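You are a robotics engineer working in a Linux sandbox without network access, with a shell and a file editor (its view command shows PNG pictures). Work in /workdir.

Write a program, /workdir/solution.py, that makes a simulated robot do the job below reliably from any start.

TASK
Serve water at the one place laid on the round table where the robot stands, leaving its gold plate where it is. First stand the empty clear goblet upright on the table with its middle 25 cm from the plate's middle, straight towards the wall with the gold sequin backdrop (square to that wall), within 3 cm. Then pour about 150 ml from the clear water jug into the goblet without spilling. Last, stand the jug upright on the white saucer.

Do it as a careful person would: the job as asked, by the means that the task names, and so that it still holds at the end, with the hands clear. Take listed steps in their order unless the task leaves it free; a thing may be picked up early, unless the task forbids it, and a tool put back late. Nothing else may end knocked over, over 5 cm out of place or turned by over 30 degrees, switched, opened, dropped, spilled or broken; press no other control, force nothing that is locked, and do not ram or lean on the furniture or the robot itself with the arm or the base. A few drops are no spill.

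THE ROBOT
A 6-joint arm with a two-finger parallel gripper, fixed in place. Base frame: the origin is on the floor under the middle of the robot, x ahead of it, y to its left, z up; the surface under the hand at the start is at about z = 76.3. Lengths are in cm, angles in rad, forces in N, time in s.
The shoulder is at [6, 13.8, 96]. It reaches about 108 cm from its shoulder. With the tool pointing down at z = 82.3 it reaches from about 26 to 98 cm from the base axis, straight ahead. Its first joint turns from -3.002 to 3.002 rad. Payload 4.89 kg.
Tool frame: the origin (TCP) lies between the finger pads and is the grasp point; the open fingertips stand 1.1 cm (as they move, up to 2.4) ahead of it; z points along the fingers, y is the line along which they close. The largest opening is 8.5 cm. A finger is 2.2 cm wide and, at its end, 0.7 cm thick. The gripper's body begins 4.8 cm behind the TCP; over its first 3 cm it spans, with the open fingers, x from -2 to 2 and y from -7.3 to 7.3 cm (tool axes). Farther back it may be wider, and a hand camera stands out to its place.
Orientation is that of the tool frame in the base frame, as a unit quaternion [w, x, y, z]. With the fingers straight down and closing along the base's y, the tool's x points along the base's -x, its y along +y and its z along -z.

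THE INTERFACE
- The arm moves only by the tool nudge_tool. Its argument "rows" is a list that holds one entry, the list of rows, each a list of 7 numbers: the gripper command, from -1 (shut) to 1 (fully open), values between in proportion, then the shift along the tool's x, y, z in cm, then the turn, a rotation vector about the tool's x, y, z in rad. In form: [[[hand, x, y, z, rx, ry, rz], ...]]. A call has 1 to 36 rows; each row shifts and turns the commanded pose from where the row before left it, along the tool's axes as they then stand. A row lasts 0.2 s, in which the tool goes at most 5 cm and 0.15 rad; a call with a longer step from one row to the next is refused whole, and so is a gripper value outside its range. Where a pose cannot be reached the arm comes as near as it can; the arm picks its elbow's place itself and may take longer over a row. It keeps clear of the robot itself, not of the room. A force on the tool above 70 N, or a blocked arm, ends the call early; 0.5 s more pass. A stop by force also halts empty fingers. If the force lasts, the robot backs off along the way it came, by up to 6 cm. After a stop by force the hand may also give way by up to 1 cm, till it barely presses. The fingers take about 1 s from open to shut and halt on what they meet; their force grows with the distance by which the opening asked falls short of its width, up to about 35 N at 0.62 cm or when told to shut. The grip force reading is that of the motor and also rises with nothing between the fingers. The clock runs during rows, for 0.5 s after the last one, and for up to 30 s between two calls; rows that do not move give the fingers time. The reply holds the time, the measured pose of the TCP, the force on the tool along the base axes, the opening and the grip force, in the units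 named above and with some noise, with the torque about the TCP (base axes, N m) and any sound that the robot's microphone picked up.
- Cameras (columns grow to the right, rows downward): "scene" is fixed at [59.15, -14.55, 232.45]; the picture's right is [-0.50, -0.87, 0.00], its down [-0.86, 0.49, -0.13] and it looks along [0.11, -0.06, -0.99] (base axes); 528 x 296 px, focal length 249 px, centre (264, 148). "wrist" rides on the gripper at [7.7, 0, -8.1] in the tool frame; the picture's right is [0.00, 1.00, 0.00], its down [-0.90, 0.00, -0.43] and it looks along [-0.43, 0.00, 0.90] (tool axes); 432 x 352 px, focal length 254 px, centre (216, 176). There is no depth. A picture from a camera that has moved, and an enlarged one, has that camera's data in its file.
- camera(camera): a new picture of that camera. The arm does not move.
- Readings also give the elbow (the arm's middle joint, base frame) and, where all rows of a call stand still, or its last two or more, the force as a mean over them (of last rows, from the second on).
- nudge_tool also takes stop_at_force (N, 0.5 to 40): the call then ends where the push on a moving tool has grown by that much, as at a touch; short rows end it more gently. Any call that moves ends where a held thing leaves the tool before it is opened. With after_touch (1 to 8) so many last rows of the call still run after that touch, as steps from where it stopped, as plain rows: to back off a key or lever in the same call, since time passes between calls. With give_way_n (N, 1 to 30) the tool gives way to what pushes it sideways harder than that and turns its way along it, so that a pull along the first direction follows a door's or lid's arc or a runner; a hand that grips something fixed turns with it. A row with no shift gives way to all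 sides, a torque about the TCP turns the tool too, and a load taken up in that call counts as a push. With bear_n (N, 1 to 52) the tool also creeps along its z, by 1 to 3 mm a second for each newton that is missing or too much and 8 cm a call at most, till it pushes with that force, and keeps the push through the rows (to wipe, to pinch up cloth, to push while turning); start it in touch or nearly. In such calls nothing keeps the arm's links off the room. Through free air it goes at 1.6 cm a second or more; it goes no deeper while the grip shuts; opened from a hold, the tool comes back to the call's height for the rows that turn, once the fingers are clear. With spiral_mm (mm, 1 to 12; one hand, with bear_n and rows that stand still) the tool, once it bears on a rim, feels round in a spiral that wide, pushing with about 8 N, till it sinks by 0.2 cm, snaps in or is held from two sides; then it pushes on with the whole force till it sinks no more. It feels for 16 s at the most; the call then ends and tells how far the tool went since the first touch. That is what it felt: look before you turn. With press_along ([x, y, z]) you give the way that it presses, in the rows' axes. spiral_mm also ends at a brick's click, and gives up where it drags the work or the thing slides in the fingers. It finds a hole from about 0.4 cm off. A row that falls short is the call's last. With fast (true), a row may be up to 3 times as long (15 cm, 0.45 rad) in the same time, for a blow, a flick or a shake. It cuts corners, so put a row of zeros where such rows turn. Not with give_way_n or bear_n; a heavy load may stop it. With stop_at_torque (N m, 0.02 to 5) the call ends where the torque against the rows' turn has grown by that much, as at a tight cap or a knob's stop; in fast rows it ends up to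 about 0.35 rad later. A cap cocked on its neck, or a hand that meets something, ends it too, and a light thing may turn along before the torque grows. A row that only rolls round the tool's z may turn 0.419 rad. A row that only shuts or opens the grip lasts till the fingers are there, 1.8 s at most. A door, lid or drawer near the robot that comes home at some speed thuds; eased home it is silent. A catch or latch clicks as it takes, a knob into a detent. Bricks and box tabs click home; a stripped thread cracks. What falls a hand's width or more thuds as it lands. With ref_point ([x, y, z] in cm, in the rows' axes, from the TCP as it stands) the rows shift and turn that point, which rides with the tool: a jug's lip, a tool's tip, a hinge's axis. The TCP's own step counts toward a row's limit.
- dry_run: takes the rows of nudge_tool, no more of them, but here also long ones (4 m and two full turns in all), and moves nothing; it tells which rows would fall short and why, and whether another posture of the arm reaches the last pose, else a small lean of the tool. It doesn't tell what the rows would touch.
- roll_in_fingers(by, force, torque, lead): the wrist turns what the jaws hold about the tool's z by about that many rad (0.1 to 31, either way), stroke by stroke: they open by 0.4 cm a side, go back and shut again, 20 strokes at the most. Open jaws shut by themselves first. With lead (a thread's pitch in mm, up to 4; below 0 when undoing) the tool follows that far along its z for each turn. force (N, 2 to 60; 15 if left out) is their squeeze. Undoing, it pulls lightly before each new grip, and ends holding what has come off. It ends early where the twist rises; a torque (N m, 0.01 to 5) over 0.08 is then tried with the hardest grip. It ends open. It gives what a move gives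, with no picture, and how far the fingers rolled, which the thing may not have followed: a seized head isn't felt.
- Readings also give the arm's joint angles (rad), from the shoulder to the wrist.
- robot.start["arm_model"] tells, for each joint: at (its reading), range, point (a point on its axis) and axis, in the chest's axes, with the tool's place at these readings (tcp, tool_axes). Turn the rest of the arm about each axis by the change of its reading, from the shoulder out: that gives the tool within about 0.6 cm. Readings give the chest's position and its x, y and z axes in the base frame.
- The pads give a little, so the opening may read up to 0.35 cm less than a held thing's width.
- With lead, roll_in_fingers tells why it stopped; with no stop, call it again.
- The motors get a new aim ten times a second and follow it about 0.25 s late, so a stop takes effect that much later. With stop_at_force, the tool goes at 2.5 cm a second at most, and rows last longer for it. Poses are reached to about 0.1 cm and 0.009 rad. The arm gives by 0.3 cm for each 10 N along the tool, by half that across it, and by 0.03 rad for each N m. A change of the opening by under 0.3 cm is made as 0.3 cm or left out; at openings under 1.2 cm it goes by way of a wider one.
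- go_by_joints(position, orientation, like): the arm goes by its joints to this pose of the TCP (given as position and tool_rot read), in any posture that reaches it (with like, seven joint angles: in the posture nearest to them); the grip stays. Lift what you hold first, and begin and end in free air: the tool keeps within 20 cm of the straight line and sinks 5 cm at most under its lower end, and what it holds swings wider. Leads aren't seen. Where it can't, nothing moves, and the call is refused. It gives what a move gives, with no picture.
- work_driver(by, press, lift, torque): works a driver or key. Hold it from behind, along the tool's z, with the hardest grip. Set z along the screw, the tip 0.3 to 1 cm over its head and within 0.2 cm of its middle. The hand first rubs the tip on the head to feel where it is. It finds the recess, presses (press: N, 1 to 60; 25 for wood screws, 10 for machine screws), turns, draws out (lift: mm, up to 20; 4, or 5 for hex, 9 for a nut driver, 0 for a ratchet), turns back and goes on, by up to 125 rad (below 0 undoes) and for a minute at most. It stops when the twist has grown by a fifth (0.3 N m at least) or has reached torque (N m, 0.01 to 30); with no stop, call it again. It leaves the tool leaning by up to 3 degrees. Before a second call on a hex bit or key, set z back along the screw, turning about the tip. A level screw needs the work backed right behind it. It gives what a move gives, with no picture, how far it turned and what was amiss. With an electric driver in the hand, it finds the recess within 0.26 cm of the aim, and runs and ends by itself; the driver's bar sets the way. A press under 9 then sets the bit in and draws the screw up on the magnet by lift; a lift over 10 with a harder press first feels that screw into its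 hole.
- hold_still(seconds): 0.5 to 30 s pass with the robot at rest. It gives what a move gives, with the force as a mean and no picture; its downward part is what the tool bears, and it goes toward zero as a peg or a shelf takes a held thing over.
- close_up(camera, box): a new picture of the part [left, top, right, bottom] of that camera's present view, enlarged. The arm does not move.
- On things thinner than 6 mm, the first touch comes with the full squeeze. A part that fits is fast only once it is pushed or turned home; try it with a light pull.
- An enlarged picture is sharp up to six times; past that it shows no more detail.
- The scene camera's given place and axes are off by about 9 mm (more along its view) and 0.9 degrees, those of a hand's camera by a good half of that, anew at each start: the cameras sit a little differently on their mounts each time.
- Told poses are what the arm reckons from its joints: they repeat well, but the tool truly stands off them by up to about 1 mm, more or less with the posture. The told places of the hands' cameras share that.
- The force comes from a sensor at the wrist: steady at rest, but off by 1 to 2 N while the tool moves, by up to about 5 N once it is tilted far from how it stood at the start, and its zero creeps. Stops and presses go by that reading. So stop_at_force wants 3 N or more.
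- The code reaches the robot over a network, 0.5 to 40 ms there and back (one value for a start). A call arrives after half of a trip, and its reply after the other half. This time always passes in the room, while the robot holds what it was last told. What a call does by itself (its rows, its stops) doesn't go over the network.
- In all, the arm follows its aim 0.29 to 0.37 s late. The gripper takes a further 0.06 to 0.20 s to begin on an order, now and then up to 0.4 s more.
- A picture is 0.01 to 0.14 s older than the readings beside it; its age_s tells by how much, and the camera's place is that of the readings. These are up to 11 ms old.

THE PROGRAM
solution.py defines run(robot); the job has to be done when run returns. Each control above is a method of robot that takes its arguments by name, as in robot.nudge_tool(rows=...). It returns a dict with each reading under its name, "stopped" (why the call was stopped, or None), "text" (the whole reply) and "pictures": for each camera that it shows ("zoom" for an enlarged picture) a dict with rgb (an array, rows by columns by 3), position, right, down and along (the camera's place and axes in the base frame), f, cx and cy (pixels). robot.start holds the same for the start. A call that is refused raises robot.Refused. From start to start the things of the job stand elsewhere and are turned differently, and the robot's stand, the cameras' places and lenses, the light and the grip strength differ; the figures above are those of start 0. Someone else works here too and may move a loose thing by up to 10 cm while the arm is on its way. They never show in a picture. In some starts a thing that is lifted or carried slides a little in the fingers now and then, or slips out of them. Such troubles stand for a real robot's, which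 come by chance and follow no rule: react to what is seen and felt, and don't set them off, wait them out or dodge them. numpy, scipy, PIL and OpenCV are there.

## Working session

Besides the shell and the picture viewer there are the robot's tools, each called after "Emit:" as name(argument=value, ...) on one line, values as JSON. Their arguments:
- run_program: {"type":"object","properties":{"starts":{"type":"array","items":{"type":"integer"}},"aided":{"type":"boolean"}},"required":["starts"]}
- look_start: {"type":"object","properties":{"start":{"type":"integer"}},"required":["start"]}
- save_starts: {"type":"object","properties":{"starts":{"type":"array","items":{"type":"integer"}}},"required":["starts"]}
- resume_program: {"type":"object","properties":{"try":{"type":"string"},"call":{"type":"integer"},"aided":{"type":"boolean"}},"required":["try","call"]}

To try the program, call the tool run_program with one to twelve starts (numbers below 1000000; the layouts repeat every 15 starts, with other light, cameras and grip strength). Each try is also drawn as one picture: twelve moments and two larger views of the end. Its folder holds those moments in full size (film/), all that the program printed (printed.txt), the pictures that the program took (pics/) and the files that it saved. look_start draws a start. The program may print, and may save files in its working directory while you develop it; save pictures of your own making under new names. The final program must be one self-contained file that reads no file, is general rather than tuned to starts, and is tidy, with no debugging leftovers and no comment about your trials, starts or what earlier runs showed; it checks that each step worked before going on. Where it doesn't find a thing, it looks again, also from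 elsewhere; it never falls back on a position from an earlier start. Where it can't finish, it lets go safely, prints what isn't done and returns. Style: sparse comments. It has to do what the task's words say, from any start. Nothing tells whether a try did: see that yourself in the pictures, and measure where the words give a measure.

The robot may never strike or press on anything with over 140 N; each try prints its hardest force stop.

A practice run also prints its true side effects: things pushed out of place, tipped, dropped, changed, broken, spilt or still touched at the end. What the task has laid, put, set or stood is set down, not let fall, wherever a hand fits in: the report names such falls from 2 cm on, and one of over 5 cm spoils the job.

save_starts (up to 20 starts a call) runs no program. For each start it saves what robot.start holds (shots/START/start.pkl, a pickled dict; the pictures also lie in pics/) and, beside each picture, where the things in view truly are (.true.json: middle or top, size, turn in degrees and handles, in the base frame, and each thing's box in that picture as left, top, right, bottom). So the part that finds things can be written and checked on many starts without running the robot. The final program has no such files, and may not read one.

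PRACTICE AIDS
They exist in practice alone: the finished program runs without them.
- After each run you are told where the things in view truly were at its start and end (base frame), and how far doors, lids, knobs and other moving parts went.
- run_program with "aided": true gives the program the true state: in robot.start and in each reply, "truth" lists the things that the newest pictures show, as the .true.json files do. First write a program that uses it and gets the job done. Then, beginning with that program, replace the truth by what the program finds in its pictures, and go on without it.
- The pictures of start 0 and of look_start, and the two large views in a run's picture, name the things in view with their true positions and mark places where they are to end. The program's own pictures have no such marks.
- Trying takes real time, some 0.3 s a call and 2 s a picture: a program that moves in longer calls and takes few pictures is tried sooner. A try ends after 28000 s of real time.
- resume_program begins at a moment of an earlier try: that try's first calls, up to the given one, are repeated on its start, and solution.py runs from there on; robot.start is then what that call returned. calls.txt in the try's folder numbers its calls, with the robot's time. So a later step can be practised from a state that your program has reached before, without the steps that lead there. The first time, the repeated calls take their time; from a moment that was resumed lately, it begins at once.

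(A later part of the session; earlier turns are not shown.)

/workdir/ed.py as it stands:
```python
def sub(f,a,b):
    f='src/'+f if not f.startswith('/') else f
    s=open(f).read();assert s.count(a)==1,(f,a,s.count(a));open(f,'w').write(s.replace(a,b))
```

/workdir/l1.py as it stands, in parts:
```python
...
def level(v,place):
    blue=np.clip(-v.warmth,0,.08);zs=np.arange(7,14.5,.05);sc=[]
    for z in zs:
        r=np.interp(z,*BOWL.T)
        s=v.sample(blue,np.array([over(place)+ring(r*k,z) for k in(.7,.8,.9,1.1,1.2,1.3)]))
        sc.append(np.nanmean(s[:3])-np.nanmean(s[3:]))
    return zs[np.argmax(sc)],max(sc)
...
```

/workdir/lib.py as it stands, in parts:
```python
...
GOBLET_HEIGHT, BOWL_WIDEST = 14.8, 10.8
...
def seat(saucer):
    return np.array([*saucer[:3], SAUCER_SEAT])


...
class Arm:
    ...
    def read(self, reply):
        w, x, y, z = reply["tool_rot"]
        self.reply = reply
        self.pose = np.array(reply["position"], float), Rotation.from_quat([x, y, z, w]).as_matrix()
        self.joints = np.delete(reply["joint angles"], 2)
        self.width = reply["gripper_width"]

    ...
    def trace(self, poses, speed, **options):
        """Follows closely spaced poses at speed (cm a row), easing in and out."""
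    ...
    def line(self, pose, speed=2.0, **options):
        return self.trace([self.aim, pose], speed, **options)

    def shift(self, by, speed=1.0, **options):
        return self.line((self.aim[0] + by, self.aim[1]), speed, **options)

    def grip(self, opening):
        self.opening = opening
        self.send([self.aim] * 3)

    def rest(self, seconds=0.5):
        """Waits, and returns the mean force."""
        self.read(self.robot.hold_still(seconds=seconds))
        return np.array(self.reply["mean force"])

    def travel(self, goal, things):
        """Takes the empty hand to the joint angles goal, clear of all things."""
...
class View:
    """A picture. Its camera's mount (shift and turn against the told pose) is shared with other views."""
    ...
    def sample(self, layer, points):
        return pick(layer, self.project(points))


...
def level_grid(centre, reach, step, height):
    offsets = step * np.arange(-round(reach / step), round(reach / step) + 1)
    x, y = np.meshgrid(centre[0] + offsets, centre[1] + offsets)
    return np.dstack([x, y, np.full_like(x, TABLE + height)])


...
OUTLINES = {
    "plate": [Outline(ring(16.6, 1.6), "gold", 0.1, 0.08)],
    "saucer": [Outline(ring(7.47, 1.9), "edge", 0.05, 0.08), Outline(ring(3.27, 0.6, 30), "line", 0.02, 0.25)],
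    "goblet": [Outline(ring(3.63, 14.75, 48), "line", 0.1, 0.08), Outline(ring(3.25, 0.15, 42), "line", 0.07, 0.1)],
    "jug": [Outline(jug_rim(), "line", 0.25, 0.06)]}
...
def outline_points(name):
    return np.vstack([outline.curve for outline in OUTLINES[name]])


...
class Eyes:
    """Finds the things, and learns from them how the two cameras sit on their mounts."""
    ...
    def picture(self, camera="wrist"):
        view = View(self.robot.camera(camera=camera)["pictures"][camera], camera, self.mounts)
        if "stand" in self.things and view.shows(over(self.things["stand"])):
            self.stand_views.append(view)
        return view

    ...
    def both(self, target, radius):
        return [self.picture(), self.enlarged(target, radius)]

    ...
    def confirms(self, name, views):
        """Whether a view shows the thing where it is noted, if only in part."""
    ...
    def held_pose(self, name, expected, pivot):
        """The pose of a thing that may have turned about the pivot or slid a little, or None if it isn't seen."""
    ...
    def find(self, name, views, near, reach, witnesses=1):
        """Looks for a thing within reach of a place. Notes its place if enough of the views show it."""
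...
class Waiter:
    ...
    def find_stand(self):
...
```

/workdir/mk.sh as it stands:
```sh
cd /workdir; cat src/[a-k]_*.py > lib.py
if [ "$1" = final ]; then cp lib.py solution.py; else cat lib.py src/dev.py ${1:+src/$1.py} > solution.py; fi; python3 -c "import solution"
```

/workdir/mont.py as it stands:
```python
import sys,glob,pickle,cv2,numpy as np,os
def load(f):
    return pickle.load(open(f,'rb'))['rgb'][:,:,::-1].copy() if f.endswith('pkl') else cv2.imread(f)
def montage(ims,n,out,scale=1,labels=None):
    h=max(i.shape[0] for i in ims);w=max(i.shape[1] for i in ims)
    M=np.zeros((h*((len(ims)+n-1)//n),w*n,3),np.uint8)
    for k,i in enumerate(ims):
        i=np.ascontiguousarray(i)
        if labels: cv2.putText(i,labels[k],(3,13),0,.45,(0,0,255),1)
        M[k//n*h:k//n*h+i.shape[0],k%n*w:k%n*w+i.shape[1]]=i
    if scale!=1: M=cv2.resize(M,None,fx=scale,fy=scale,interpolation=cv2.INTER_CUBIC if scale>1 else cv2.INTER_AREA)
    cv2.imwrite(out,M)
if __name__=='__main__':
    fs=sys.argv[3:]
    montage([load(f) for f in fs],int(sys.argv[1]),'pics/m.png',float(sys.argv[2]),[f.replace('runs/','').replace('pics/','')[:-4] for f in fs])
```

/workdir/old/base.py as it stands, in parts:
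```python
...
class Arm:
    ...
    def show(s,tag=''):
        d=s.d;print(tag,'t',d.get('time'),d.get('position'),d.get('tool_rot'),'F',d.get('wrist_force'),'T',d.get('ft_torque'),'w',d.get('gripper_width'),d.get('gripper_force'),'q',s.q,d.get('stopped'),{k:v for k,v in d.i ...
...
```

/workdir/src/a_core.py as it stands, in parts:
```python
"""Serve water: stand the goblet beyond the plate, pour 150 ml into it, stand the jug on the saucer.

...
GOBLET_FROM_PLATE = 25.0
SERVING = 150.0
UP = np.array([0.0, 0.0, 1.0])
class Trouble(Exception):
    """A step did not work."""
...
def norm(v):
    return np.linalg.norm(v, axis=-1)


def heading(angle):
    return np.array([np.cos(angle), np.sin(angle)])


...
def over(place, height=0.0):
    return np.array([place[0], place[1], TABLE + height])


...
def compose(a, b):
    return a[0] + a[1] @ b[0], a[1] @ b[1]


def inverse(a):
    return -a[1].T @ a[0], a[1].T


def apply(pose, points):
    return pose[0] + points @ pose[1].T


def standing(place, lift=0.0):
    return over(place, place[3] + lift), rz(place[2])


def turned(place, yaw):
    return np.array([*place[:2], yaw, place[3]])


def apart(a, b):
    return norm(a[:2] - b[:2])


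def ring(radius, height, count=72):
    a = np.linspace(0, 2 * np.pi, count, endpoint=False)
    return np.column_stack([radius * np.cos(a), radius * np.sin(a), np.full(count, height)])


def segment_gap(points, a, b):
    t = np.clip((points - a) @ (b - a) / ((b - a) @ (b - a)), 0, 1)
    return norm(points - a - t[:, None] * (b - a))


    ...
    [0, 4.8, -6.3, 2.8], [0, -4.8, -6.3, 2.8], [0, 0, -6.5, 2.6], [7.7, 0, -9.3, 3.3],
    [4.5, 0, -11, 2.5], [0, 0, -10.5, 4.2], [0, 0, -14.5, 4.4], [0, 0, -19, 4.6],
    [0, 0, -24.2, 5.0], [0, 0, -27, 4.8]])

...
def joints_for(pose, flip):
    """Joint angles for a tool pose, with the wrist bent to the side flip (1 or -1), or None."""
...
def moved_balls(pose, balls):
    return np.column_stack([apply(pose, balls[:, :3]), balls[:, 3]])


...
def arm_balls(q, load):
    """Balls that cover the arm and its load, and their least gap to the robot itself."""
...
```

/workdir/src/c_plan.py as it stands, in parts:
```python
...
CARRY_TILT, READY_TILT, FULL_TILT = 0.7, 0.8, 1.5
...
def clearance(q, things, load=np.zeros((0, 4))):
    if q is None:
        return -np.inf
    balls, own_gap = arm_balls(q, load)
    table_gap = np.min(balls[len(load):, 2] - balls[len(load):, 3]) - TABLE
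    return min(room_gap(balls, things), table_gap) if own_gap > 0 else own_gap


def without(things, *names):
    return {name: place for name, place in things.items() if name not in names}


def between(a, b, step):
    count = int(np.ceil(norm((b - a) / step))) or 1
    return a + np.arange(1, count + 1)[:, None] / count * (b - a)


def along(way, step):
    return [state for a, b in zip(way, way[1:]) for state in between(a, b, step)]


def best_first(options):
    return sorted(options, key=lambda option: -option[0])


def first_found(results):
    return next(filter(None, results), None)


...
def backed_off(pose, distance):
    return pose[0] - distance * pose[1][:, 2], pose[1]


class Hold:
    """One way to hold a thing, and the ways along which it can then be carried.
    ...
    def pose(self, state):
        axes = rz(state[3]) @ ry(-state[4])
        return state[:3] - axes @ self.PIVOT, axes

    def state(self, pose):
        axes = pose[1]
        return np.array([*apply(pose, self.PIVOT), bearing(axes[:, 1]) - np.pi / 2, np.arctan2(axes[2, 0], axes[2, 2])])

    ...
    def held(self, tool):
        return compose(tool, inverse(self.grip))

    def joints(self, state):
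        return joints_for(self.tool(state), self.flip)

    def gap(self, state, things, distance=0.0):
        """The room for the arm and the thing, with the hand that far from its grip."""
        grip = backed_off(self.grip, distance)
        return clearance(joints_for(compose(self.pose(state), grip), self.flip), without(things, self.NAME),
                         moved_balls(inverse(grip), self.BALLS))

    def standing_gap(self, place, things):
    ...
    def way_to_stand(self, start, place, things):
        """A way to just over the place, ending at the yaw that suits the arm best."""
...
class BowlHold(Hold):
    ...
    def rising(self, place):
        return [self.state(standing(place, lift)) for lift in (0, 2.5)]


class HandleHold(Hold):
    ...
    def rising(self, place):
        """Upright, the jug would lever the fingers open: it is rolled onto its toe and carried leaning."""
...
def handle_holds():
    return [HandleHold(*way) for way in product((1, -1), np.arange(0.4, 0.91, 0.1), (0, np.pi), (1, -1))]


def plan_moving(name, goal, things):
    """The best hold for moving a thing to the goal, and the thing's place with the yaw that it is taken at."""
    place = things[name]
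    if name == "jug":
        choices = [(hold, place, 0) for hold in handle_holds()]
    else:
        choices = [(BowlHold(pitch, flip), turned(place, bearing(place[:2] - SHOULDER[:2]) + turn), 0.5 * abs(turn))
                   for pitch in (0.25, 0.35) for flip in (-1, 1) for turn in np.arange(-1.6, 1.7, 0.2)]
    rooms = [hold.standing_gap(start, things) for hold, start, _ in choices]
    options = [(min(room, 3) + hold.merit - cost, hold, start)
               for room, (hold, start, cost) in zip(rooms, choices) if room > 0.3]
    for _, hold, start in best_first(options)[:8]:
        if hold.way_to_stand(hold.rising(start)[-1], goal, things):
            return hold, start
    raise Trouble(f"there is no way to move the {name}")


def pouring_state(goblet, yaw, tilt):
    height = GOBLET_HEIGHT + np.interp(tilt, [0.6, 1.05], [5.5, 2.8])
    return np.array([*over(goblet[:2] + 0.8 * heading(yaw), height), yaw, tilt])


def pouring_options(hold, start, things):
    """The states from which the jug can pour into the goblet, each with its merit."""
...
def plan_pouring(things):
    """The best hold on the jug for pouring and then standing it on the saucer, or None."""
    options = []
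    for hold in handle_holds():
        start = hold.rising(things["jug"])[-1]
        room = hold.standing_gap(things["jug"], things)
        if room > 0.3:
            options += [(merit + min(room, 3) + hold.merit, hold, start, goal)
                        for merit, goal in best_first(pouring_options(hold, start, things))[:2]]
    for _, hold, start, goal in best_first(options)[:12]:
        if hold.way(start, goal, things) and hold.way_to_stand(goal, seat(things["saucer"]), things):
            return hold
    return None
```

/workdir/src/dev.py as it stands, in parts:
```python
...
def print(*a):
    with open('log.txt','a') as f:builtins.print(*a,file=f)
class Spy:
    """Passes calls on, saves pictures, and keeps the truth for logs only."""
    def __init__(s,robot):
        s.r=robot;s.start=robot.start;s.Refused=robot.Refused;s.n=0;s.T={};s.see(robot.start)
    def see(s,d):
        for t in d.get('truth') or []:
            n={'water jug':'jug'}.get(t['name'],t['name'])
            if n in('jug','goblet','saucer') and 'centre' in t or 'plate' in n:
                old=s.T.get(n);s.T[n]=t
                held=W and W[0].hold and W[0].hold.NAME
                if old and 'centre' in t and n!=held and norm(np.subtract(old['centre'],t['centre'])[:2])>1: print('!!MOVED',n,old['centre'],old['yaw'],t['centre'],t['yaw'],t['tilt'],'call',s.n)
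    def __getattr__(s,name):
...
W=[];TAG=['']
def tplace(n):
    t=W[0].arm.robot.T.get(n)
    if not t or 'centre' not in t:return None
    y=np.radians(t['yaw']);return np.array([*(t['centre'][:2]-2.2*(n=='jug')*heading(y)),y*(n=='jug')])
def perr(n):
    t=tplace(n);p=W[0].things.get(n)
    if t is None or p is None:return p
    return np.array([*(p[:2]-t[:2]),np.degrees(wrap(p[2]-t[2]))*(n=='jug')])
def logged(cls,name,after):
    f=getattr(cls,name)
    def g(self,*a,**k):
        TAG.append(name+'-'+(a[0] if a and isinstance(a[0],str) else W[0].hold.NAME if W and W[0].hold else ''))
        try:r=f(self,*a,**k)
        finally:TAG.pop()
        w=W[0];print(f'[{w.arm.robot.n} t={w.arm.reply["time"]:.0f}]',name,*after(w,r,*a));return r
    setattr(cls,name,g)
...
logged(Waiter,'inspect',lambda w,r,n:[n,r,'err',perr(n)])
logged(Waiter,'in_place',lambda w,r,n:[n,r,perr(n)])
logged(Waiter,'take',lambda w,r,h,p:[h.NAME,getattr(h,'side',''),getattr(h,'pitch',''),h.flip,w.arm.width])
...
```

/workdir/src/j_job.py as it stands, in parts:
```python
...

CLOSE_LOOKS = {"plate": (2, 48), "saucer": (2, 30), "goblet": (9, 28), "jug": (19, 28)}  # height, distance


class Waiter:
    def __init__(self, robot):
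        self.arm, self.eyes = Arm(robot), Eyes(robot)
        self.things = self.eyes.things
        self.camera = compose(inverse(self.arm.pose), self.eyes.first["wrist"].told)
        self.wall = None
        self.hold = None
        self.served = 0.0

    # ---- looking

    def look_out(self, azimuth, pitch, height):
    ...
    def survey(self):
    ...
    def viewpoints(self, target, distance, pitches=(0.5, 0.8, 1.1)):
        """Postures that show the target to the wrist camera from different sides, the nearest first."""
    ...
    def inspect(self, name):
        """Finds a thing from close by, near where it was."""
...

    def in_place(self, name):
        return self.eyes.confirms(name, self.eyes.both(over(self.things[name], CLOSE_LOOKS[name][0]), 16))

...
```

View /workdir/pics/m.png

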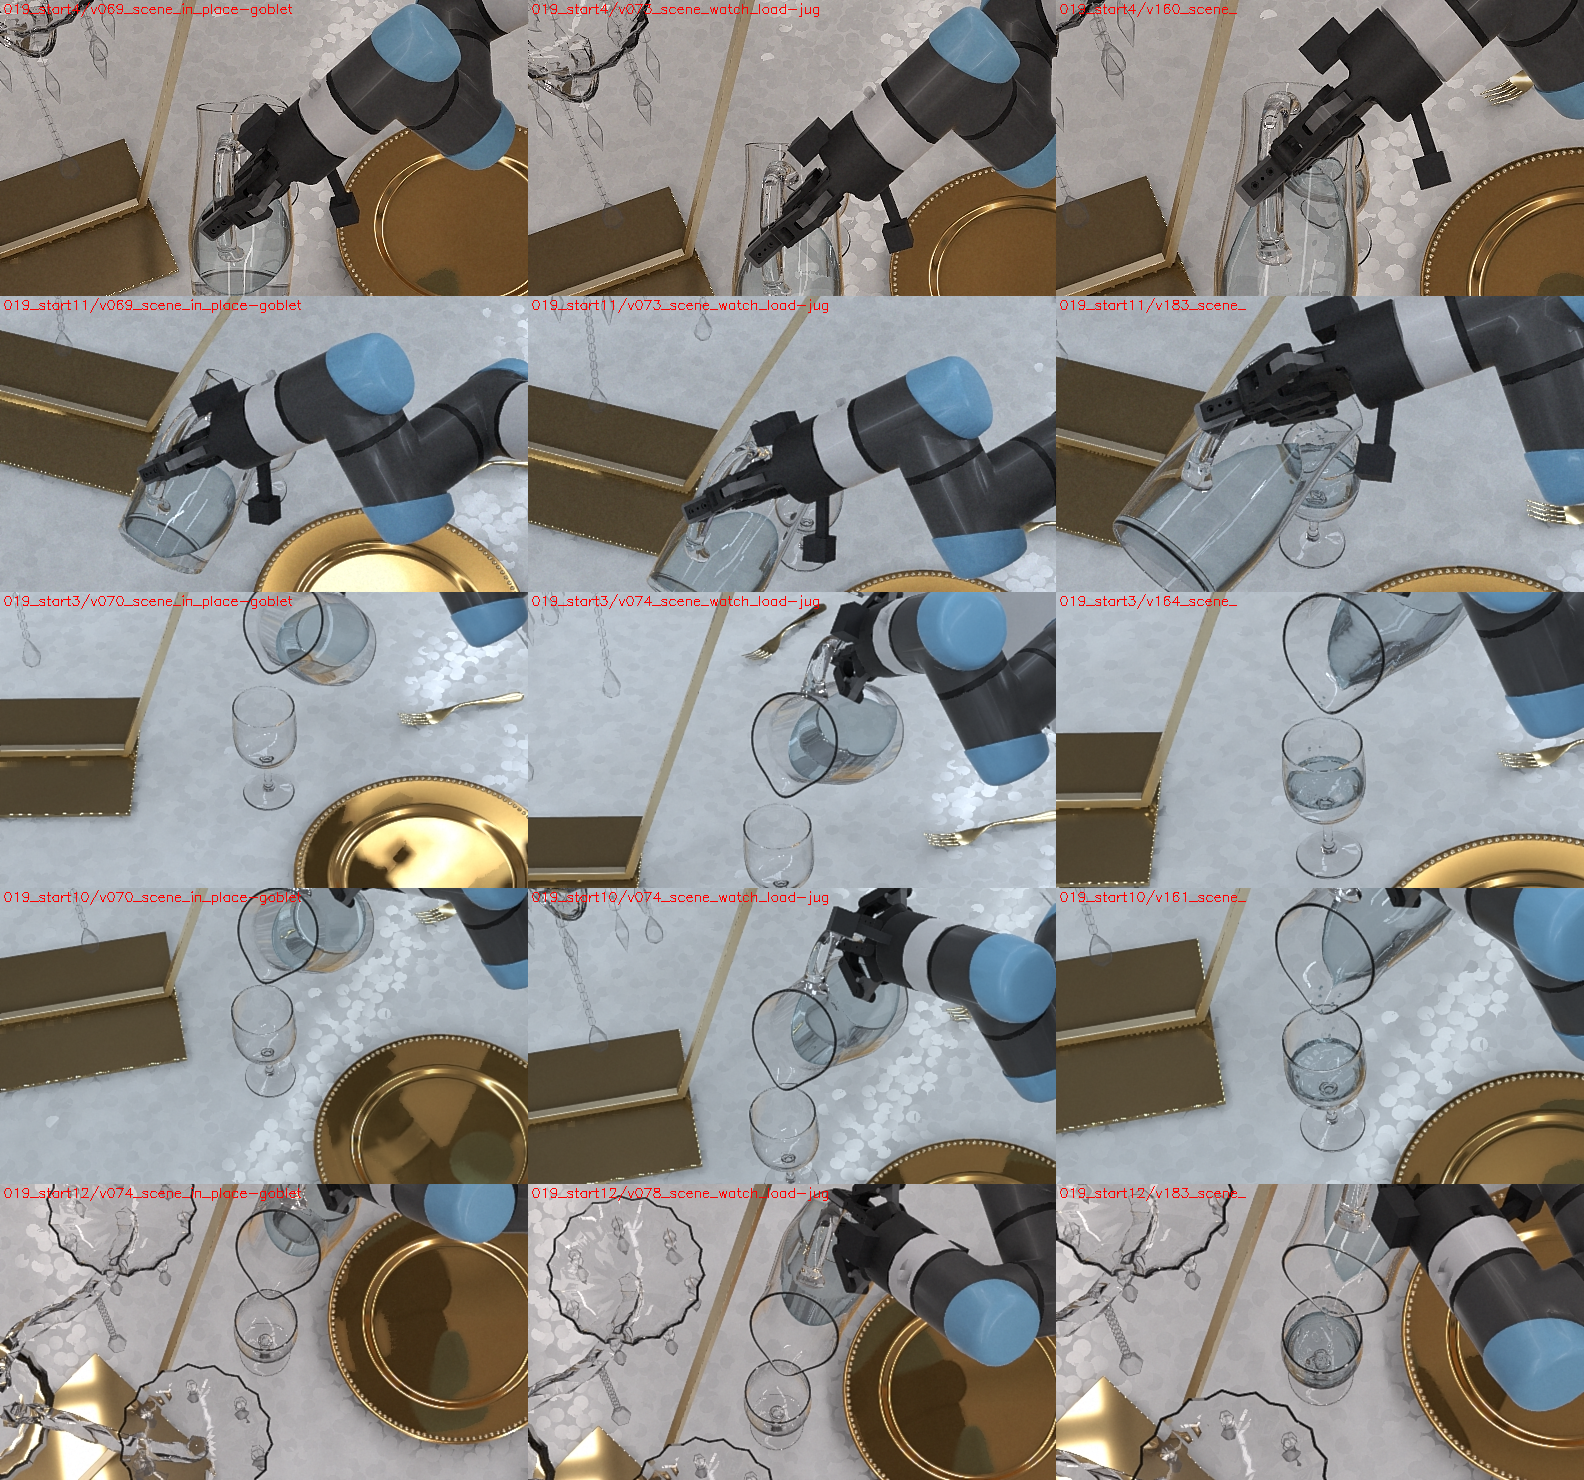

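```bash
cd /workdir && python3 - <<'E'
from ed import sub
sub('a_core.py','''    [4.5, 0, -11, 2.5], [0, 0, -10.5, 4.2], [0, 0, -14.5, 4.4], [0, 0, -19, 4.6],
    [0, 0, -24.2, 5.0], [0, 0, -27, 4.8]])''','''    [4.5, 0, -11, 2.5], [-5.3, 0, -12, 2.7], [0, 0, -10.5, 4.2], [0, 0, -14.5, 4.4],
    [0, 0, -19, 4.6], [0, 0, -24.2, 5.0], [0, 0, -27, 4.8]])''')
sub('c_plan.py','np.arange(0.4, 0.91, 0.1)','np.arange(0.4, 0.81, 0.1)')
s=open('src/j_job.py').read()
s=s[:s.index('    def in_place(self, name):')]
s=s.replace('''        self.served = 0.0
''','''        self.served = 0.0
        self.doubted = []
        self.undone = list(STEPS)
''').replace('''# height, distance
''','''# height, distance
STEPS = ("stand the goblet beyond the plate", "pour the water", "stand the jug on the saucer")
ENOUGH = SERVING - 25
''')
s+='''    def in_sight(self, name, state):
        """Whether the scene camera sees a thing past the arm and its load."""
        eye = self.eyes.first["scene"].pose()[0]
        balls, _ = arm_balls(self.hold.joints(state), self.hold.load())
        points = apply(standing(self.things[name]), outline_points(name)[::6])
        return np.mean([np.all(segment_gap(balls[:, :3], eye, point) > balls[:, 3]) for point in points]) > 0.85

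    def check_place(self, name, in_sight=True):
        """Raises Trouble if a thing is seen elsewhere, or the first time that it can't be made out in its place."""
        known = self.things[name]
        views = self.eyes.both(over(known, CLOSE_LOOKS[name][0]), 18)
        if self.eyes.confirms(name, views):
            return
        if self.eyes.find(name, views, known, 13):
            if apart(known, self.things[name]) > 0.6:
                raise Trouble(f"the {name} has been moved")
        elif in_sight and all(apart(known, place) > 1 for place in self.doubted):
            self.doubted.append(known)
            raise Trouble(f"the {name} is not to be seen in its place")

    def water_in_goblet(self):
        """The volume that two looks at the goblet agree on, or None."""
        volumes = []
        for posture in islice(self.viewpoints(over(self.things["goblet"], 10), 22, (0.15, 0.25)), 4):
            self.arm.travel(posture, self.things)
            volume = goblet_volume(self.eyes.picture(), self.things["goblet"])
            if volume is not None:
                for other in volumes:
                    if abs(other - volume) < 12:
                        return (volume + other) / 2
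                volumes.append(volume)
        return None

    # ---- handling

    def take(self, hold, place):
        arm, name = self.arm, hold.NAME
        tool = compose(standing(place), hold.grip)
        arm.opening = hold.OPENING
        arm.travel(joints_for(backed_off(tool, hold.APPROACH), hold.flip), self.things)
        try:
            for distance in (hold.APPROACH / 2, 0):
                self.check_place(name)
                if arm.line(backed_off(tool, distance), 0.4, stop_at_force=4) and norm(arm.aim[0] - tool[0]) > 0.6:
                    raise Trouble(f"the hand met something on its way to the {name}")
        except Trouble:
            arm.line(backed_off(tool, hold.APPROACH), 1.2)
            raise
        self.hold = hold
        arm.grip(0)
        self.check_grip()
        self.carry(hold.rising(place), 1.0)

    def holding(self):
        return self.hold.WIDTHS[0] < self.arm.width < self.hold.WIDTHS[1]

    def check_grip(self):
        if not self.holding():
            raise Trouble(f"the {self.hold.NAME} is not in the hand")

    def watch_load(self):
        """Checks the grip, and updates how the jug sits in it."""
        arm, hold = self.arm, self.hold
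        arm.rest()
        self.check_grip()
        seen = self.eyes.held_pose("jug", hold.held(arm.pose), arm.pose[0]) if hold.NAME == "jug" else None
        if seen is not None:
            hold.grip = compose(inverse(seen), arm.pose)

    def load_state(self):
        return self.hold.state(self.hold.held(self.arm.aim))

    def follow(self, states, speed):
        self.arm.trace([self.arm.aim] + [self.hold.tool(state) for state in along(states, Hold.STEP)], speed)

    def carry(self, way, speed=1.5):
        if len(way) > 1:
            self.follow(way, speed)
            self.watch_load()

    def bring(self, way, name=None):
        """Carries the load along a way, making sure as late as can be of the thing that it goes to."""
        if way is None:
            raise Trouble(f"there is no free way for the {self.hold.NAME}")
        way = [way[0], *along(way, Hold.STEP)]
        clear = [i for i, state in enumerate(way) if name and self.in_sight(name, state)]
        if clear:
            self.carry(way[:clear[-1] + 1])
            self.check_place(name)
            way = way[clear[-1]:]
        self.carry(way)
        if name and len(way) > 1:
            self.check_place(name, in_sight=False)

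    def set_down(self, place):
        """Stands the load on the place that it hangs over."""
        arm, hold = self.arm, self.hold
        place = turned(place, self.load_state()[3])
        if hold.NAME == "jug":
            self.follow([self.load_state()] + hold.rising(place + [0, 0, 0, 0.2])[::-1], 0.7)
            arm.rest()
        if not arm.shift(-4 * UP, 0.12, stop_at_force=3.5):
            raise Trouble(f"the {hold.NAME} did not come to stand")
        self.things[hold.NAME] = place
        self.let_go()

    def let_go(self):
        hold, self.hold = self.hold, None
        self.arm.grip(hold.OPENING)
        self.arm.line(backed_off(self.arm.aim, hold.APPROACH), 1.2)

    def free_hand(self):
        """Stands whatever the hand holds on the nearest free spot."""
        self.arm.rest()
        if not self.holding():
            self.let_go()
            return
        start = self.load_state()
        if start[4] > READY_TILT:
            self.follow([start, np.array([*start[:2], start[2] + 2, start[3], READY_TILT])], 2)
        self.watch_load()
        start, below = self.load_state(), self.hold.held(self.arm.pose)[0]
        for spot in sorted(level_grid(below, 30, 5, 0).reshape(-1, 3), key=lambda spot: apart(spot, below)):
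            place = np.array([*spot[:2], 0, 0])
            if segment_gap(spot[None], *(over(self.things[name]) for name in ("jug", "goblet")))[0] < 10:
                way = self.hold.way_to_stand(start, place, self.things)
                if way:
                    self.bring(way)
                    self.set_down(place)
                    return
        raise Trouble(f"there is no free spot for the {self.hold.NAME}")

    def pour(self):
        """Tilts the jug step by step, weighing it in between."""
        def tilt_to(tilt, speed):
            self.follow([self.load_state(), pouring_state(self.things["goblet"], yaw, tilt)], speed)
            flow.tilted(arm.reply["time"], hold.state(compose(arm.pose, inverse(hold.planned)))[4])

        arm, hold = self.arm, self.hold
        yaw, wanted = self.load_state()[3], SERVING - self.served
        flow = Flow(arm.reply["time"], READY_TILT)
        tilt, rests = READY_TILT, 0
        try:
            while flow.poured() + 0.3 * flow.pending() < wanted:
                missing = wanted + 10 - flow.poured() - flow.pending()
                if rests >= (7 if flow.poured() > 4 else 3) and missing > 6:
                    tilt, rests = tilt + min(missing / ML_PER_RAD, 0.03), 0
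                    if tilt > FULL_TILT:
                        raise Trouble("the jug gives no more water")
                    tilt_to(tilt, 1)
                load = -arm.rest()[2]
                flow.weighed(arm.reply["time"], load)
                rests += 1
                self.check_grip()
            tilt_to(tilt - 0.12, 2)
        finally:
            self.served += flow.poured()
        arm.rest(2)
        tilt_to(READY_TILT, 1)
        self.watch_load()

    # ---- the steps

    def place_goblet(self):
        plate = self.inspect("plate")
        goal = np.array([*(plate[:2] + GOBLET_FROM_PLATE * heading(self.wall)), 0, 0])
        for tolerance in (1.5, 1.5, 2.0, 2.5):
            if apart(self.inspect("goblet"), goal) < tolerance:
                return
            self.take(*plan_moving("goblet", goal, self.things))
            self.bring(self.hold.way_to_stand(self.load_state(), goal, self.things))
            self.set_down(goal)
        raise Trouble("the goblet does not stay where it is put")

    def fill_goblet(self):
        self.inspect("saucer")
        jug = self.inspect("jug")
        self.take(plan_pouring(self.things), jug)
        start = self.load_state()
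        options = best_first(pouring_options(self.hold, start, self.things))[:8]
        self.bring(first_found(self.hold.way(start, goal, self.things) for _, goal in options), "goblet")
        self.pour()

    def park_jug(self):
        for _ in range(3):
            if not self.hold:
                goal = seat(self.things["saucer"])
                if apart(self.inspect("jug"), goal) < 2:
                    return
                self.take(*plan_moving("jug", seat(self.inspect("saucer")), self.things))
            goal = seat(self.things["saucer"])
            self.bring(self.hold.way_to_stand(self.load_state(), goal, self.things), "saucer")
            self.set_down(goal)
        raise Trouble("the jug does not stay where it is put")

    def work(self):
        if self.wall is None or any(name not in self.things for name in OUTLINES):
            self.survey()
        if self.served < ENOUGH:
            self.undone = STEPS
            self.place_goblet()
            self.undone = STEPS[1:]
            self.fill_goblet()
        self.undone = STEPS[2:]
        self.park_jug()
        self.undone = ()
        self.served = self.water_in_goblet() or self.served
        if self.served < ENOUGH:
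            self.undone = STEPS[1:2]
            raise Trouble("there is too little water in the goblet")

    def attempt(self, action, *arguments):
        try:
            action(*arguments)
        except (Trouble, self.arm.robot.Refused) as trouble:
            print(f"Trouble: {trouble}")
            return False
        return True

    def serve(self):
        home = self.arm.joints
        for _ in range(6):
            if self.attempt(self.work) or (self.hold and not self.attempt(self.free_hand)):
                break
        if not self.hold:
            self.attempt(self.arm.travel, home, self.things)
        print(f"About {self.served:.0f} ml served." + "".join(f" Not done: {step}." for step in self.undone))


def run(robot):
    Waiter(robot).serve()
'''
open('src/j_job.py','w').write(s)
open('src/i_water.py','w').write('''# ---------------------------------------------------------------- measuring the water

ML_PER_RAD, DRAIN_TIME, ML_PER_NEWTON = 1720.0, 3.4, 102.0
BOWL_HEIGHTS, BOWL_RADII = [6.6, 6.8, 7.1, 7.6, 8.1, 8.6, 9.5, 11, 14.8], [0, 1.2, 1.9, 2.6, 3.05, 3.3, 3.52, 3.6, 3.4]


class Flow:
    """Reckons how much has left the jug from its tilt and the load on the wrist (a particle filter).

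    Water above the lip drains away exponentially. The load's zero creeps, and jumps whenever the arm moves.
    """

    COUNT = 30000

    def __init__(self, time, tilt):
        self.time, self.tilt = time, tilt
        self.rng = np.random.default_rng(0)
        self.above_lip = self.rng.uniform(-1500, 0, self.COUNT)
        self.gone, self.zero = np.zeros((2, self.COUNT))
        self.zero_variance = 1e8

    def wait_until(self, time):
        seconds, self.time = time - self.time, time
        drained = np.maximum(self.above_lip, 0) * (1 - np.exp(-seconds / DRAIN_TIME))
        self.gone += drained
        self.above_lip += 0.4 * self.rng.standard_t(2, self.COUNT) - drained
        self.zero_variance += 1.25 ** 2 * seconds

    def tilted(self, time, tilt):
        self.wait_until(time)
        self.above_lip += (tilt - self.tilt) * ML_PER_RAD * self.rng.normal(1, 0.1, self.COUNT)
        self.tilt = tilt
        self.zero_variance += 42 ** 2

    def weighed(self, time, load):
        self.wait_until(time)
        surprise = load * ML_PER_NEWTON + self.gone - self.zero
        variance = self.zero_variance + 1.8 ** 2
        self.zero += surprise * self.zero_variance / variance
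        self.zero_variance *= 1 - self.zero_variance / variance
        weights = np.cumsum((1 + surprise ** 2 / variance / 8) ** -4.5)
        kept = np.searchsorted(weights, (np.arange(self.COUNT) + self.rng.random()) / self.COUNT * weights[-1])
        self.above_lip, self.gone, self.zero = self.above_lip[kept], self.gone[kept], self.zero[kept]

    def poured(self):
        return self.gone.mean()

    def pending(self):
        return np.maximum(self.above_lip, 0).mean()


def goblet_volume(view, goblet):
    """The water in the goblet, from the height of its bluish surface, or None if that doesn't show."""
    heights = np.arange(BOWL_HEIGHTS[0], GOBLET_HEIGHT, 0.05)
    radii = np.interp(heights, BOWL_HEIGHTS, BOWL_RADII)
    blue = np.clip(-view.warmth, 0, 0.04)
    inside, outside = (np.nan_to_num([view.sample(blue, over(goblet) + [ring(share * r, z) for share in shares]).mean()
                                      for r, z in zip(radii, heights)])
                       for shares in ((0.75, 0.85, 0.95), (1.05, 1.15, 1.25)))
    contrast = (inside - outside) * (heights > 8)
    return 0.05 * np.pi * np.sum(radii[:contrast.argmax()] ** 2) if contrast.max() > 0.008 else None


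''')
sub('c_plan.py','''        grip = backed_off(self.grip, distance)
        return clearance(joints_for(compose(self.pose(state), grip), self.flip), without(things, self.NAME),
                         moved_balls(inverse(grip), self.BALLS))
''','''        joints = joints_for(backed_off(self.tool(state), distance), self.flip)
        return clearance(joints, without(things, self.NAME), self.load(distance))
''')
sub('c_plan.py','''    def gap(self, state''','''    def load(self, distance=0.0):
        return moved_balls(inverse(backed_off(self.grip, distance)), self.BALLS)

    def gap(self, state''')
sub('c_plan.py','''            return hold
    return None''','''            return hold
    raise Trouble("there is no way to pour from the jug")''')
sub('c_plan.py','on the saucer, or None.','on the saucer.')
sub('dev.py',"logged(Waiter,'in_place',lambda w,r,n:[n,r,perr(n)])","""logged(Waiter,'check_place',lambda w,r,n:[n,CONF[-1],perr(n)])
CONF=[];_cf=Eyes.confirms
def cf(*a):
    CONF.append(_cf(*a));return CONF[-1]
Eyes.confirms=cf
PL=[]
def flowlog(name,k):
    f=getattr(Flow,name)
    def g(s,t,v):
        f(s,t,v);a=W[0].arm
        PL.append([k,t,s.tilt,W[0].load_state()[4],*a.reply['mean force' if k else 'wrist_force'],*a.reply['ft_torque'],a.width,s.poured(),s.pending()]);np.save('pour.npy',PL)
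    setattr(Flow,name,g)
flowlog('tilted',0);flowlog('weighed',1)
logged(Waiter,'pour',lambda w,r:['served',round(w.served),'max tilt',np.degrees(np.array(PL)[:,3].max()).round(1)])
logged(Waiter,'water_in_goblet',lambda w,r:[r])
logged(Waiter,'free_hand',lambda w,r:[])
_gv=goblet_volume
def goblet_volume(*a):
    r=_gv(*a);print('   volume',r);return r""")
sub('dev.py','''    with open('log.txt','a') as f:builtins.print(*a,file=f)''','''    with open('log.txt','a') as f:builtins.print(*a,file=f)
    if str(a[0]).startswith(('Trouble','About')):builtins.print(*a)''')
sub('dev.py','''                if old and 'centre' in t and n!=held''','''                if n==held and 'centre' in t:
                    w,x,y,z=d['tool_rot'];R=Rotation.from_quat([x,y,z,w]).as_matrix();c=R.T@(np.array(t['centre'])-d['position'])
                    if s.last[0] is W[0].hold and norm(c-s.last[1])>.3:print('!!SLID',n,c-s.last[1],'call',s.n,'w',d['gripper_width'],'tilt',t['tilt'])
                    s.last=W[0].hold,c
                if old and 'centre' in t and n!=held''')
sub('dev.py','s.n=0;','s.n=0;s.last=None,None;')
E
sh mk.sh
cat > l2.py <<'E'
from data import *
import sys
for f in sorted(glob.glob(sys.argv[1]+'/v*level.pkl')+glob.glob(sys.argv[1]+'/v*water*.pkl')):
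    P=pickle.load(open(f,'rb'));v=View(P,'wrist',P['mounts']);print(f,goblet_volume(v,P['things']['goblet']))
for f in sorted(glob.glob(sys.argv[1]+'/pour.npy')):
    A=np.load(f);F=Flow(A[0,1],.8);o=[]
    for r in A:
        F.weighed(r[1],-r[6]) if r[0] else (o.append(round(F.poured())),F.tilted(r[1],r[2]))
    print(f,o)
E
python3 l2.py 'runs/019*'
```

```text
runs/019_start10/v191_wrist_level.pkl 88.57836724561035
runs/019_start10/v194_wrist_level.pkl 88.57836724561035
runs/019_start11/v212_wrist_level.pkl 108.44139257961677
runs/019_start11/v215_wrist_level.pkl 112.44980901014218
runs/019_start12/v212_wrist_level.pkl 86.6084250097389
runs/019_start12/v215_wrist_level.pkl 88.57836724561035
runs/019_start3/v194_wrist_level.pkl 86.6084250097389
runs/019_start3/v197_wrist_level.pkl 94.50601027422913
runs/019_start4/v188_wrist_level.pkl 65.19739137606408
runs/019_start4/v191_wrist_level.pkl 45.10289578366178
runs/019_start10/pour.npy [0, 0, 0, 1, 0, 0, 0, 0, 0, 0, 0, 0, 0, 0, 0, 2, 37, 68, 99, 101]
runs/019_start11/pour.npy [0, 0, 0, 0, 0, 0, 0, 0, 0, 0, 0, 0, 0, 0, 0, 0, 0, 0, 0, 9, 20, 67, 90, 119, 121]
runs/019_start12/pour.npy [0, 0, 0, 0, 0, 0, 0, 0, 0, 0, 0, 0, 0, 0, 0, 0, 5, 1, 21, 50, 76, 112, 114]
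runs/019_start3/pour.npy [0, 0, 0, 0, 0, 0, 0, 0, 0, 0, 0, 0, 0, 0, 0, 13, 49, 79, 108, 111]
runs/019_start4/pour.npy [0, 0, 0, 0, 1, 0, 0, 0, 0, 0, 0, 0, 0, 1, 0, 0, 23, 42, 81, 85]
```

```bash
cd /workdir && cat > src/x7.py <<'E'
def run(robot):
    w=Waiter(robot);a=w.arm;w.find_stand();th=w.things;w.eyes.picture('scene');w.eyes.picture()
    for n in('goblet','jug'):
        if tplace(n) is not None:th[n]=np.append(tplace(n),0)
    h,p=plan_moving('goblet',th['goblet'],th);P=compose(standing(p),h.grip);a.opening=8.5
    a.travel(joints_for(backed_off(P,10),h.flip),th);a.line(P,1);D=[]
    for k in range(8):
        a.grip(0);a.shift(.25*UP,.2);a.rest();f=a.rest(1);a.grip(8.5);D.append((a.rest(1)-f)[2]*102);a.line(P,.3)
    builtins.print(np.array(D),np.mean(D))
E
sh mk.sh x7; tail -n2 runs/019_start3/calls.txt runs/019_start11/calls.txt; sed -n 17,22p runs/019_start3/calls.txt
```

```text
==> runs/019_start3/calls.txt <==
196 268.4 s hold_still
197 268.4 s camera

==> runs/019_start11/calls.txt <==
214 285.1 s hold_still
215 285.1 s camera
17 29.8 s nudge_tool
18 30.8 s hold_still
19 30.8 s camera
20 30.9 s close_up
21 32.9 s nudge_tool
22 34.0 s hold_still
```

Emit:
resume_program(try="019_start3", call=19, aided=true)

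```text
start 3: the program crashed; ended at 31 s after 0 calls; force stops 0; side effects: none; picture: runs/021_start3/film.png
truly, at the start (base frame, cm): goblet middle [48.0, -77.0, 83.7], turned 180.0 degrees; front round table top [45.0, -105.0, 76.3], turned 180.0 degrees; water jug middle [63.9, -58.0, 86.8], turned -171.0 degrees; saucer top [64.0, -40.7, 76.9], turned -88.0 degrees
truly, at the end (base frame, cm): goblet middle [48.0, -77.0, 83.7], turned 180.0 degrees; front round table top [45.0, -105.0, 76.3], turned 180.0 degrees; water jug middle [63.9, -58.0, 86.8], turned -171.0 degrees; saucer top [64.0, -40.7, 76.9], turned -88.0 degrees; charger plate middle [28.4, -47.6, 77.2], turned 180.0 degrees; saucer middle [64.0, -40.7, 77.3], turned -88.0 degrees; flat-topped centrepiece stand middle [43.6, -103.3, 133.3], turned -142.0 degrees
Traceback (most recent call last):
  File "solution.py", line 1455, in run
    w=Waiter(robot);a=w.arm;w.find_stand();th=w.things;w.eyes.picture('scene');w.eyes.picture()
  File "solution.py", line 1415, in init
    _init(self,Spy(robot));W.append(self)
    ~~~~~^^^^^^^^^^^^^^^^^
  File "solution.py", line 1043, in __init__
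    self.arm, self.eyes = Arm(robot), Eyes(robot)
                                      ~~~~^^^^^^^
  File "solution.py", line 851, in __init__
    self.first = {camera: View(robot.start["pictures"][camera], camera, self.mounts) for camera in MOUNT_DOUBT}
                               ~~~~~~~~~~~~~~~~~~~~~~~^^^^^^^^
KeyError: 'scene'
```

```bash
cd /workdir && python3 - <<'E'
from ed import sub
sub('dev.py',"s.r=robot;s.start=robot.start;","""s.r=robot;s.start=robot.start
        if not all(c in (s.start.get('pictures') or {}) for c in('scene','wrist')):s.start=dict(s.start,pictures={c:robot.camera(camera=c)['pictures'][c] for c in('scene','wrist')})
        """)
E
sh mk.sh x7
```

```text
(no output)
```

Emit:
resume_program(try="019_start3", call=19, aided=true)

```text
start 3: the program ran to its end; ended at 117 s after 63 calls; force stops 0; side effects: none; picture: runs/022_start3/film.png
truly, at the start (base frame, cm): goblet middle [48.0, -77.0, 83.7], turned 180.0 degrees; front round table top [45.0, -105.0, 76.3], turned 180.0 degrees; water jug middle [63.9, -58.0, 86.8], turned -171.0 degrees; saucer top [64.0, -40.7, 76.9], turned -88.0 degrees
truly, at the end (base frame, cm): goblet middle [48.1, -77.1, 83.7], turned -180.0 degrees; front round table top [45.0, -105.0, 76.3], turned 180.0 degrees; water jug middle [63.9, -58.0, 86.8], turned -171.0 degrees; saucer top [64.0, -40.7, 76.9], turned -88.0 degrees; flat-topped centrepiece stand middle [43.6, -103.3, 133.3], turned -142.0 degrees; charger plate middle [28.4, -47.6, 77.2], turned 180.0 degrees; saucer middle [64.0, -40.7, 77.3], turned -88.0 degrees
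[182.58 170.34 176.46 167.28 191.76 169.32 187.68 192.78] 179.77500000000003
```

Emit:
resume_program(try="019_start3", call=197, aided=true)

```text
start 3: the program ran to its end; ended at 356 s after 63 calls; force stops 0; side effects: none; picture: runs/023_start3/film.png
truly, at the start (base frame, cm): goblet middle [48.0, -77.0, 83.7], turned 180.0 degrees; front round table top [45.0, -105.0, 76.3], turned 180.0 degrees; water jug middle [63.9, -58.0, 86.8], turned -171.0 degrees; saucer top [64.0, -40.7, 76.9], turned -88.0 degrees
truly, at the end (base frame, cm): goblet middle [28.6, -72.9, 83.7], turned -178.0 degrees; front round table top [45.0, -105.0, 76.3], turned 180.0 degrees; water jug middle [61.8, -41.1, 88.0], turned -166.0 degrees; charger plate middle [28.4, -47.6, 77.2], turned 180.0 degrees; fork middle [0.2, -61.4, 77.1], turned -33.0 degrees; flat-topped centrepiece stand middle [43.6, -103.3, 133.3], turned -142.0 degrees
truly, parts that move: flat-topped stand chandelier turns from -35 (shut) to 35 (open) degrees: 0 at the start, 0 to 0 on the way, 0 at the end
[225.42 217.26 246.84 215.22 229.5  208.08 229.5  227.46] 224.91000000000003
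```

```bash
cd /workdir && sed -i 's/a.shift(.25\*UP,.2)/a.shift((.5+.04*k)*UP,.2)/; s/range(8)/range(12)/; s/f=a.rest(1);/f=a.rest(1);builtins.print(a.robot.T["goblet"]["foot_top_z"][0],end=" ");/' src/x7.py && sh mk.sh x7
```

```text
(no output)
```

Emit:
resume_program(try="019_start3", call=197, aided=true)

```text
start 3: the program ran to its end; ended at 405 s after 91 calls; force stops 0; side effects: none; picture: runs/024_start3/film.png
truly, at the start (base frame, cm): goblet middle [48.0, -77.0, 83.7], turned 180.0 degrees; front round table top [45.0, -105.0, 76.3], turned 180.0 degrees; water jug middle [63.9, -58.0, 86.8], turned -171.0 degrees; saucer top [64.0, -40.7, 76.9], turned -88.0 degrees
truly, at the end (base frame, cm): goblet middle [28.5, -72.6, 83.7], turned -179.0 degrees; front round table top [45.0, -105.0, 76.3], turned 180.0 degrees; water jug middle [61.8, -41.1, 88.0], turned -166.0 degrees; charger plate middle [28.4, -47.6, 77.2], turned 180.0 degrees; fork middle [0.2, -61.4, 77.1], turned -33.0 degrees; flat-topped centrepiece stand middle [43.6, -103.3, 133.3], turned -142.0 degrees
76.7 76.8 76.8 76.8 76.9 76.9 77.0 77.1 77.1 77.1 77.2 77.1 [216.24 237.66 248.88 241.74 241.74 256.02 243.78 236.64 229.5  239.7  239.7  244.8 ] 239.69999999999996
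```

```bash
cd /workdir && cat > src/x8.py <<'E'
def run(robot):
    w=Waiter(robot);a=w.arm;w.find_stand();th=w.things;w.eyes.picture('scene');w.eyes.picture()
    for n in('goblet','jug'):
        if tplace(n) is not None:th[n]=np.append(tplace(n),0)
    w.eyes.mounts.update(MM)
    w.water_in_goblet()
E
python3 -c "
import pickle,glob
P=pickle.load(open(sorted(glob.glob('runs/019_start3/v*level.pkl'))[0],'rb'))
print('MM={'+','.join(f'{k!r}:np.array({v.tolist()})' for k,v in P['mounts'].items())+'}')" >> src/x8.py; sh mk.sh x8
```

```text
(no output)
```

Emit:
resume_program(try="019_start3", call=197, aided=true)

```text
start 3: the program ran to its end; ended at 276 s after 10 calls; force stops 0; side effects: none; picture: runs/025_start3/film.png
truly, at the start (base frame, cm): goblet middle [48.0, -77.0, 83.7], turned 180.0 degrees; front round table top [45.0, -105.0, 76.3], turned 180.0 degrees; water jug middle [63.9, -58.0, 86.8], turned -171.0 degrees; saucer top [64.0, -40.7, 76.9], turned -88.0 degrees
truly, at the end (base frame, cm): goblet middle [28.5, -72.7, 83.7], turned 179.0 degrees; front round table top [45.0, -105.0, 76.3], turned 180.0 degrees; water jug middle [61.8, -41.1, 88.0], turned -166.0 degrees; fork middle [0.2, -61.4, 77.1], turned -33.0 degrees; charger plate middle [28.4, -47.6, 77.2], turned 180.0 degrees
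```

```bash
cd /workdir && cat runs/025_start3/log.txt; python3 mont.py 4 1 runs/019_start3/v*level.pkl runs/025_start3/v*water*.pkl
```

```text
   volume 39.894749132055665
   volume 39.894749132055665
[8 t=276] water_in_goblet 39.894749132055665
```

View /workdir/pics/m.png

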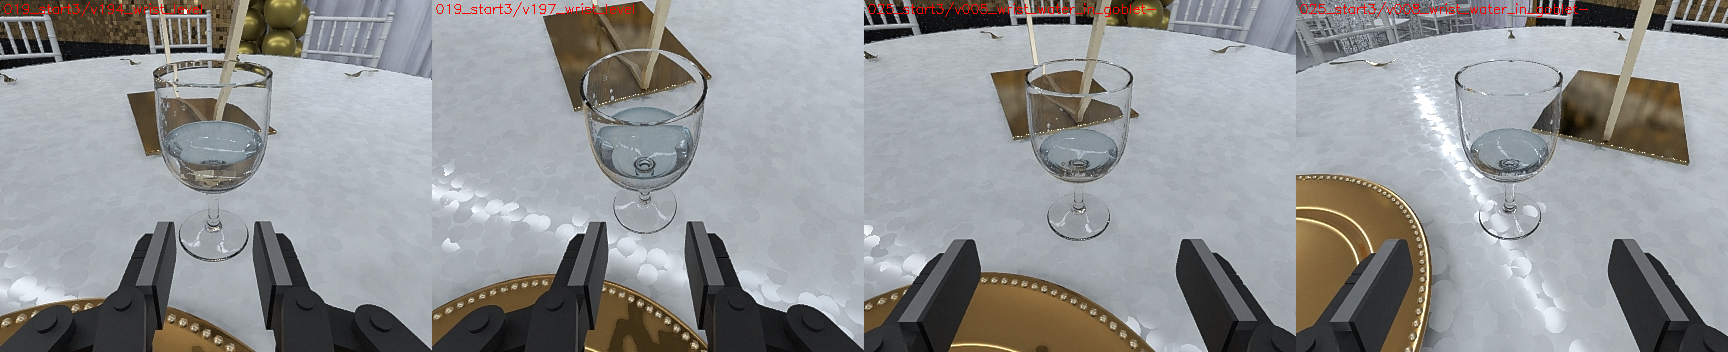

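```bash
cd /workdir && python3 - <<'E'
from ed import sub
import numpy as np
H,R=[6.6, 6.8, 7.1, 7.6, 8.1, 8.6, 9.5, 11, 14.8], [0, 1.2, 1.9, 2.6, 3.05, 3.3, 3.52, 3.6, 3.4]
h=np.arange(6.6,14.85,.05);r=np.interp(h,H,R);V=np.r_[0,np.cumsum(.05*np.pi*r*r)][:-1]
print(np.interp([8.1,8.6,9.5,11,14.8],h,V)+19)
sub('i_water.py','''BOWL_HEIGHTS, BOWL_RADII = [6.6, 6.8, 7.1, 7.6, 8.1, 8.6, 9.5, 11, 14.8], [0, 1.2, 1.9, 2.6, 3.05, 3.3, 3.52, 3.6, 3.4]
''','''BOWL_VOLUMES, BOWL_LEVELS, BOWL_RADII = [42, 58, 91, 150, 297], [8.1, 8.6, 9.5, 11, 14.8], [3.05, 3.3, 3.52, 3.6, 3.4]
''')
s=open('src/i_water.py').read()
s=s[:s.index('    heights = np.arange(BOWL_HEIGHTS')]+'''    def contrast(volume):
        level, radius = (np.interp(volume, BOWL_VOLUMES, table) for table in (BOWL_LEVELS, BOWL_RADII))
        rings = view.sample(blue, over(goblet) + [ring(share * radius, level) for share in np.linspace(0.75, 1.25, 6)])
        return np.nan_to_num(rings[:3].mean() - rings[3:].mean())

    blue = np.clip(-view.warmth, 0, 0.04)
    volume = max(range(BOWL_VOLUMES[0], BOWL_VOLUMES[-1], 2), key=contrast)
    return volume if contrast(volume) > 0.008 else None


'''
open('src/i_water.py','w').write(s)
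E
sh mk.sh
```

```text
[ 41.46588031  57.18415193  89.95546335 149.63617891 296.02707996]
```

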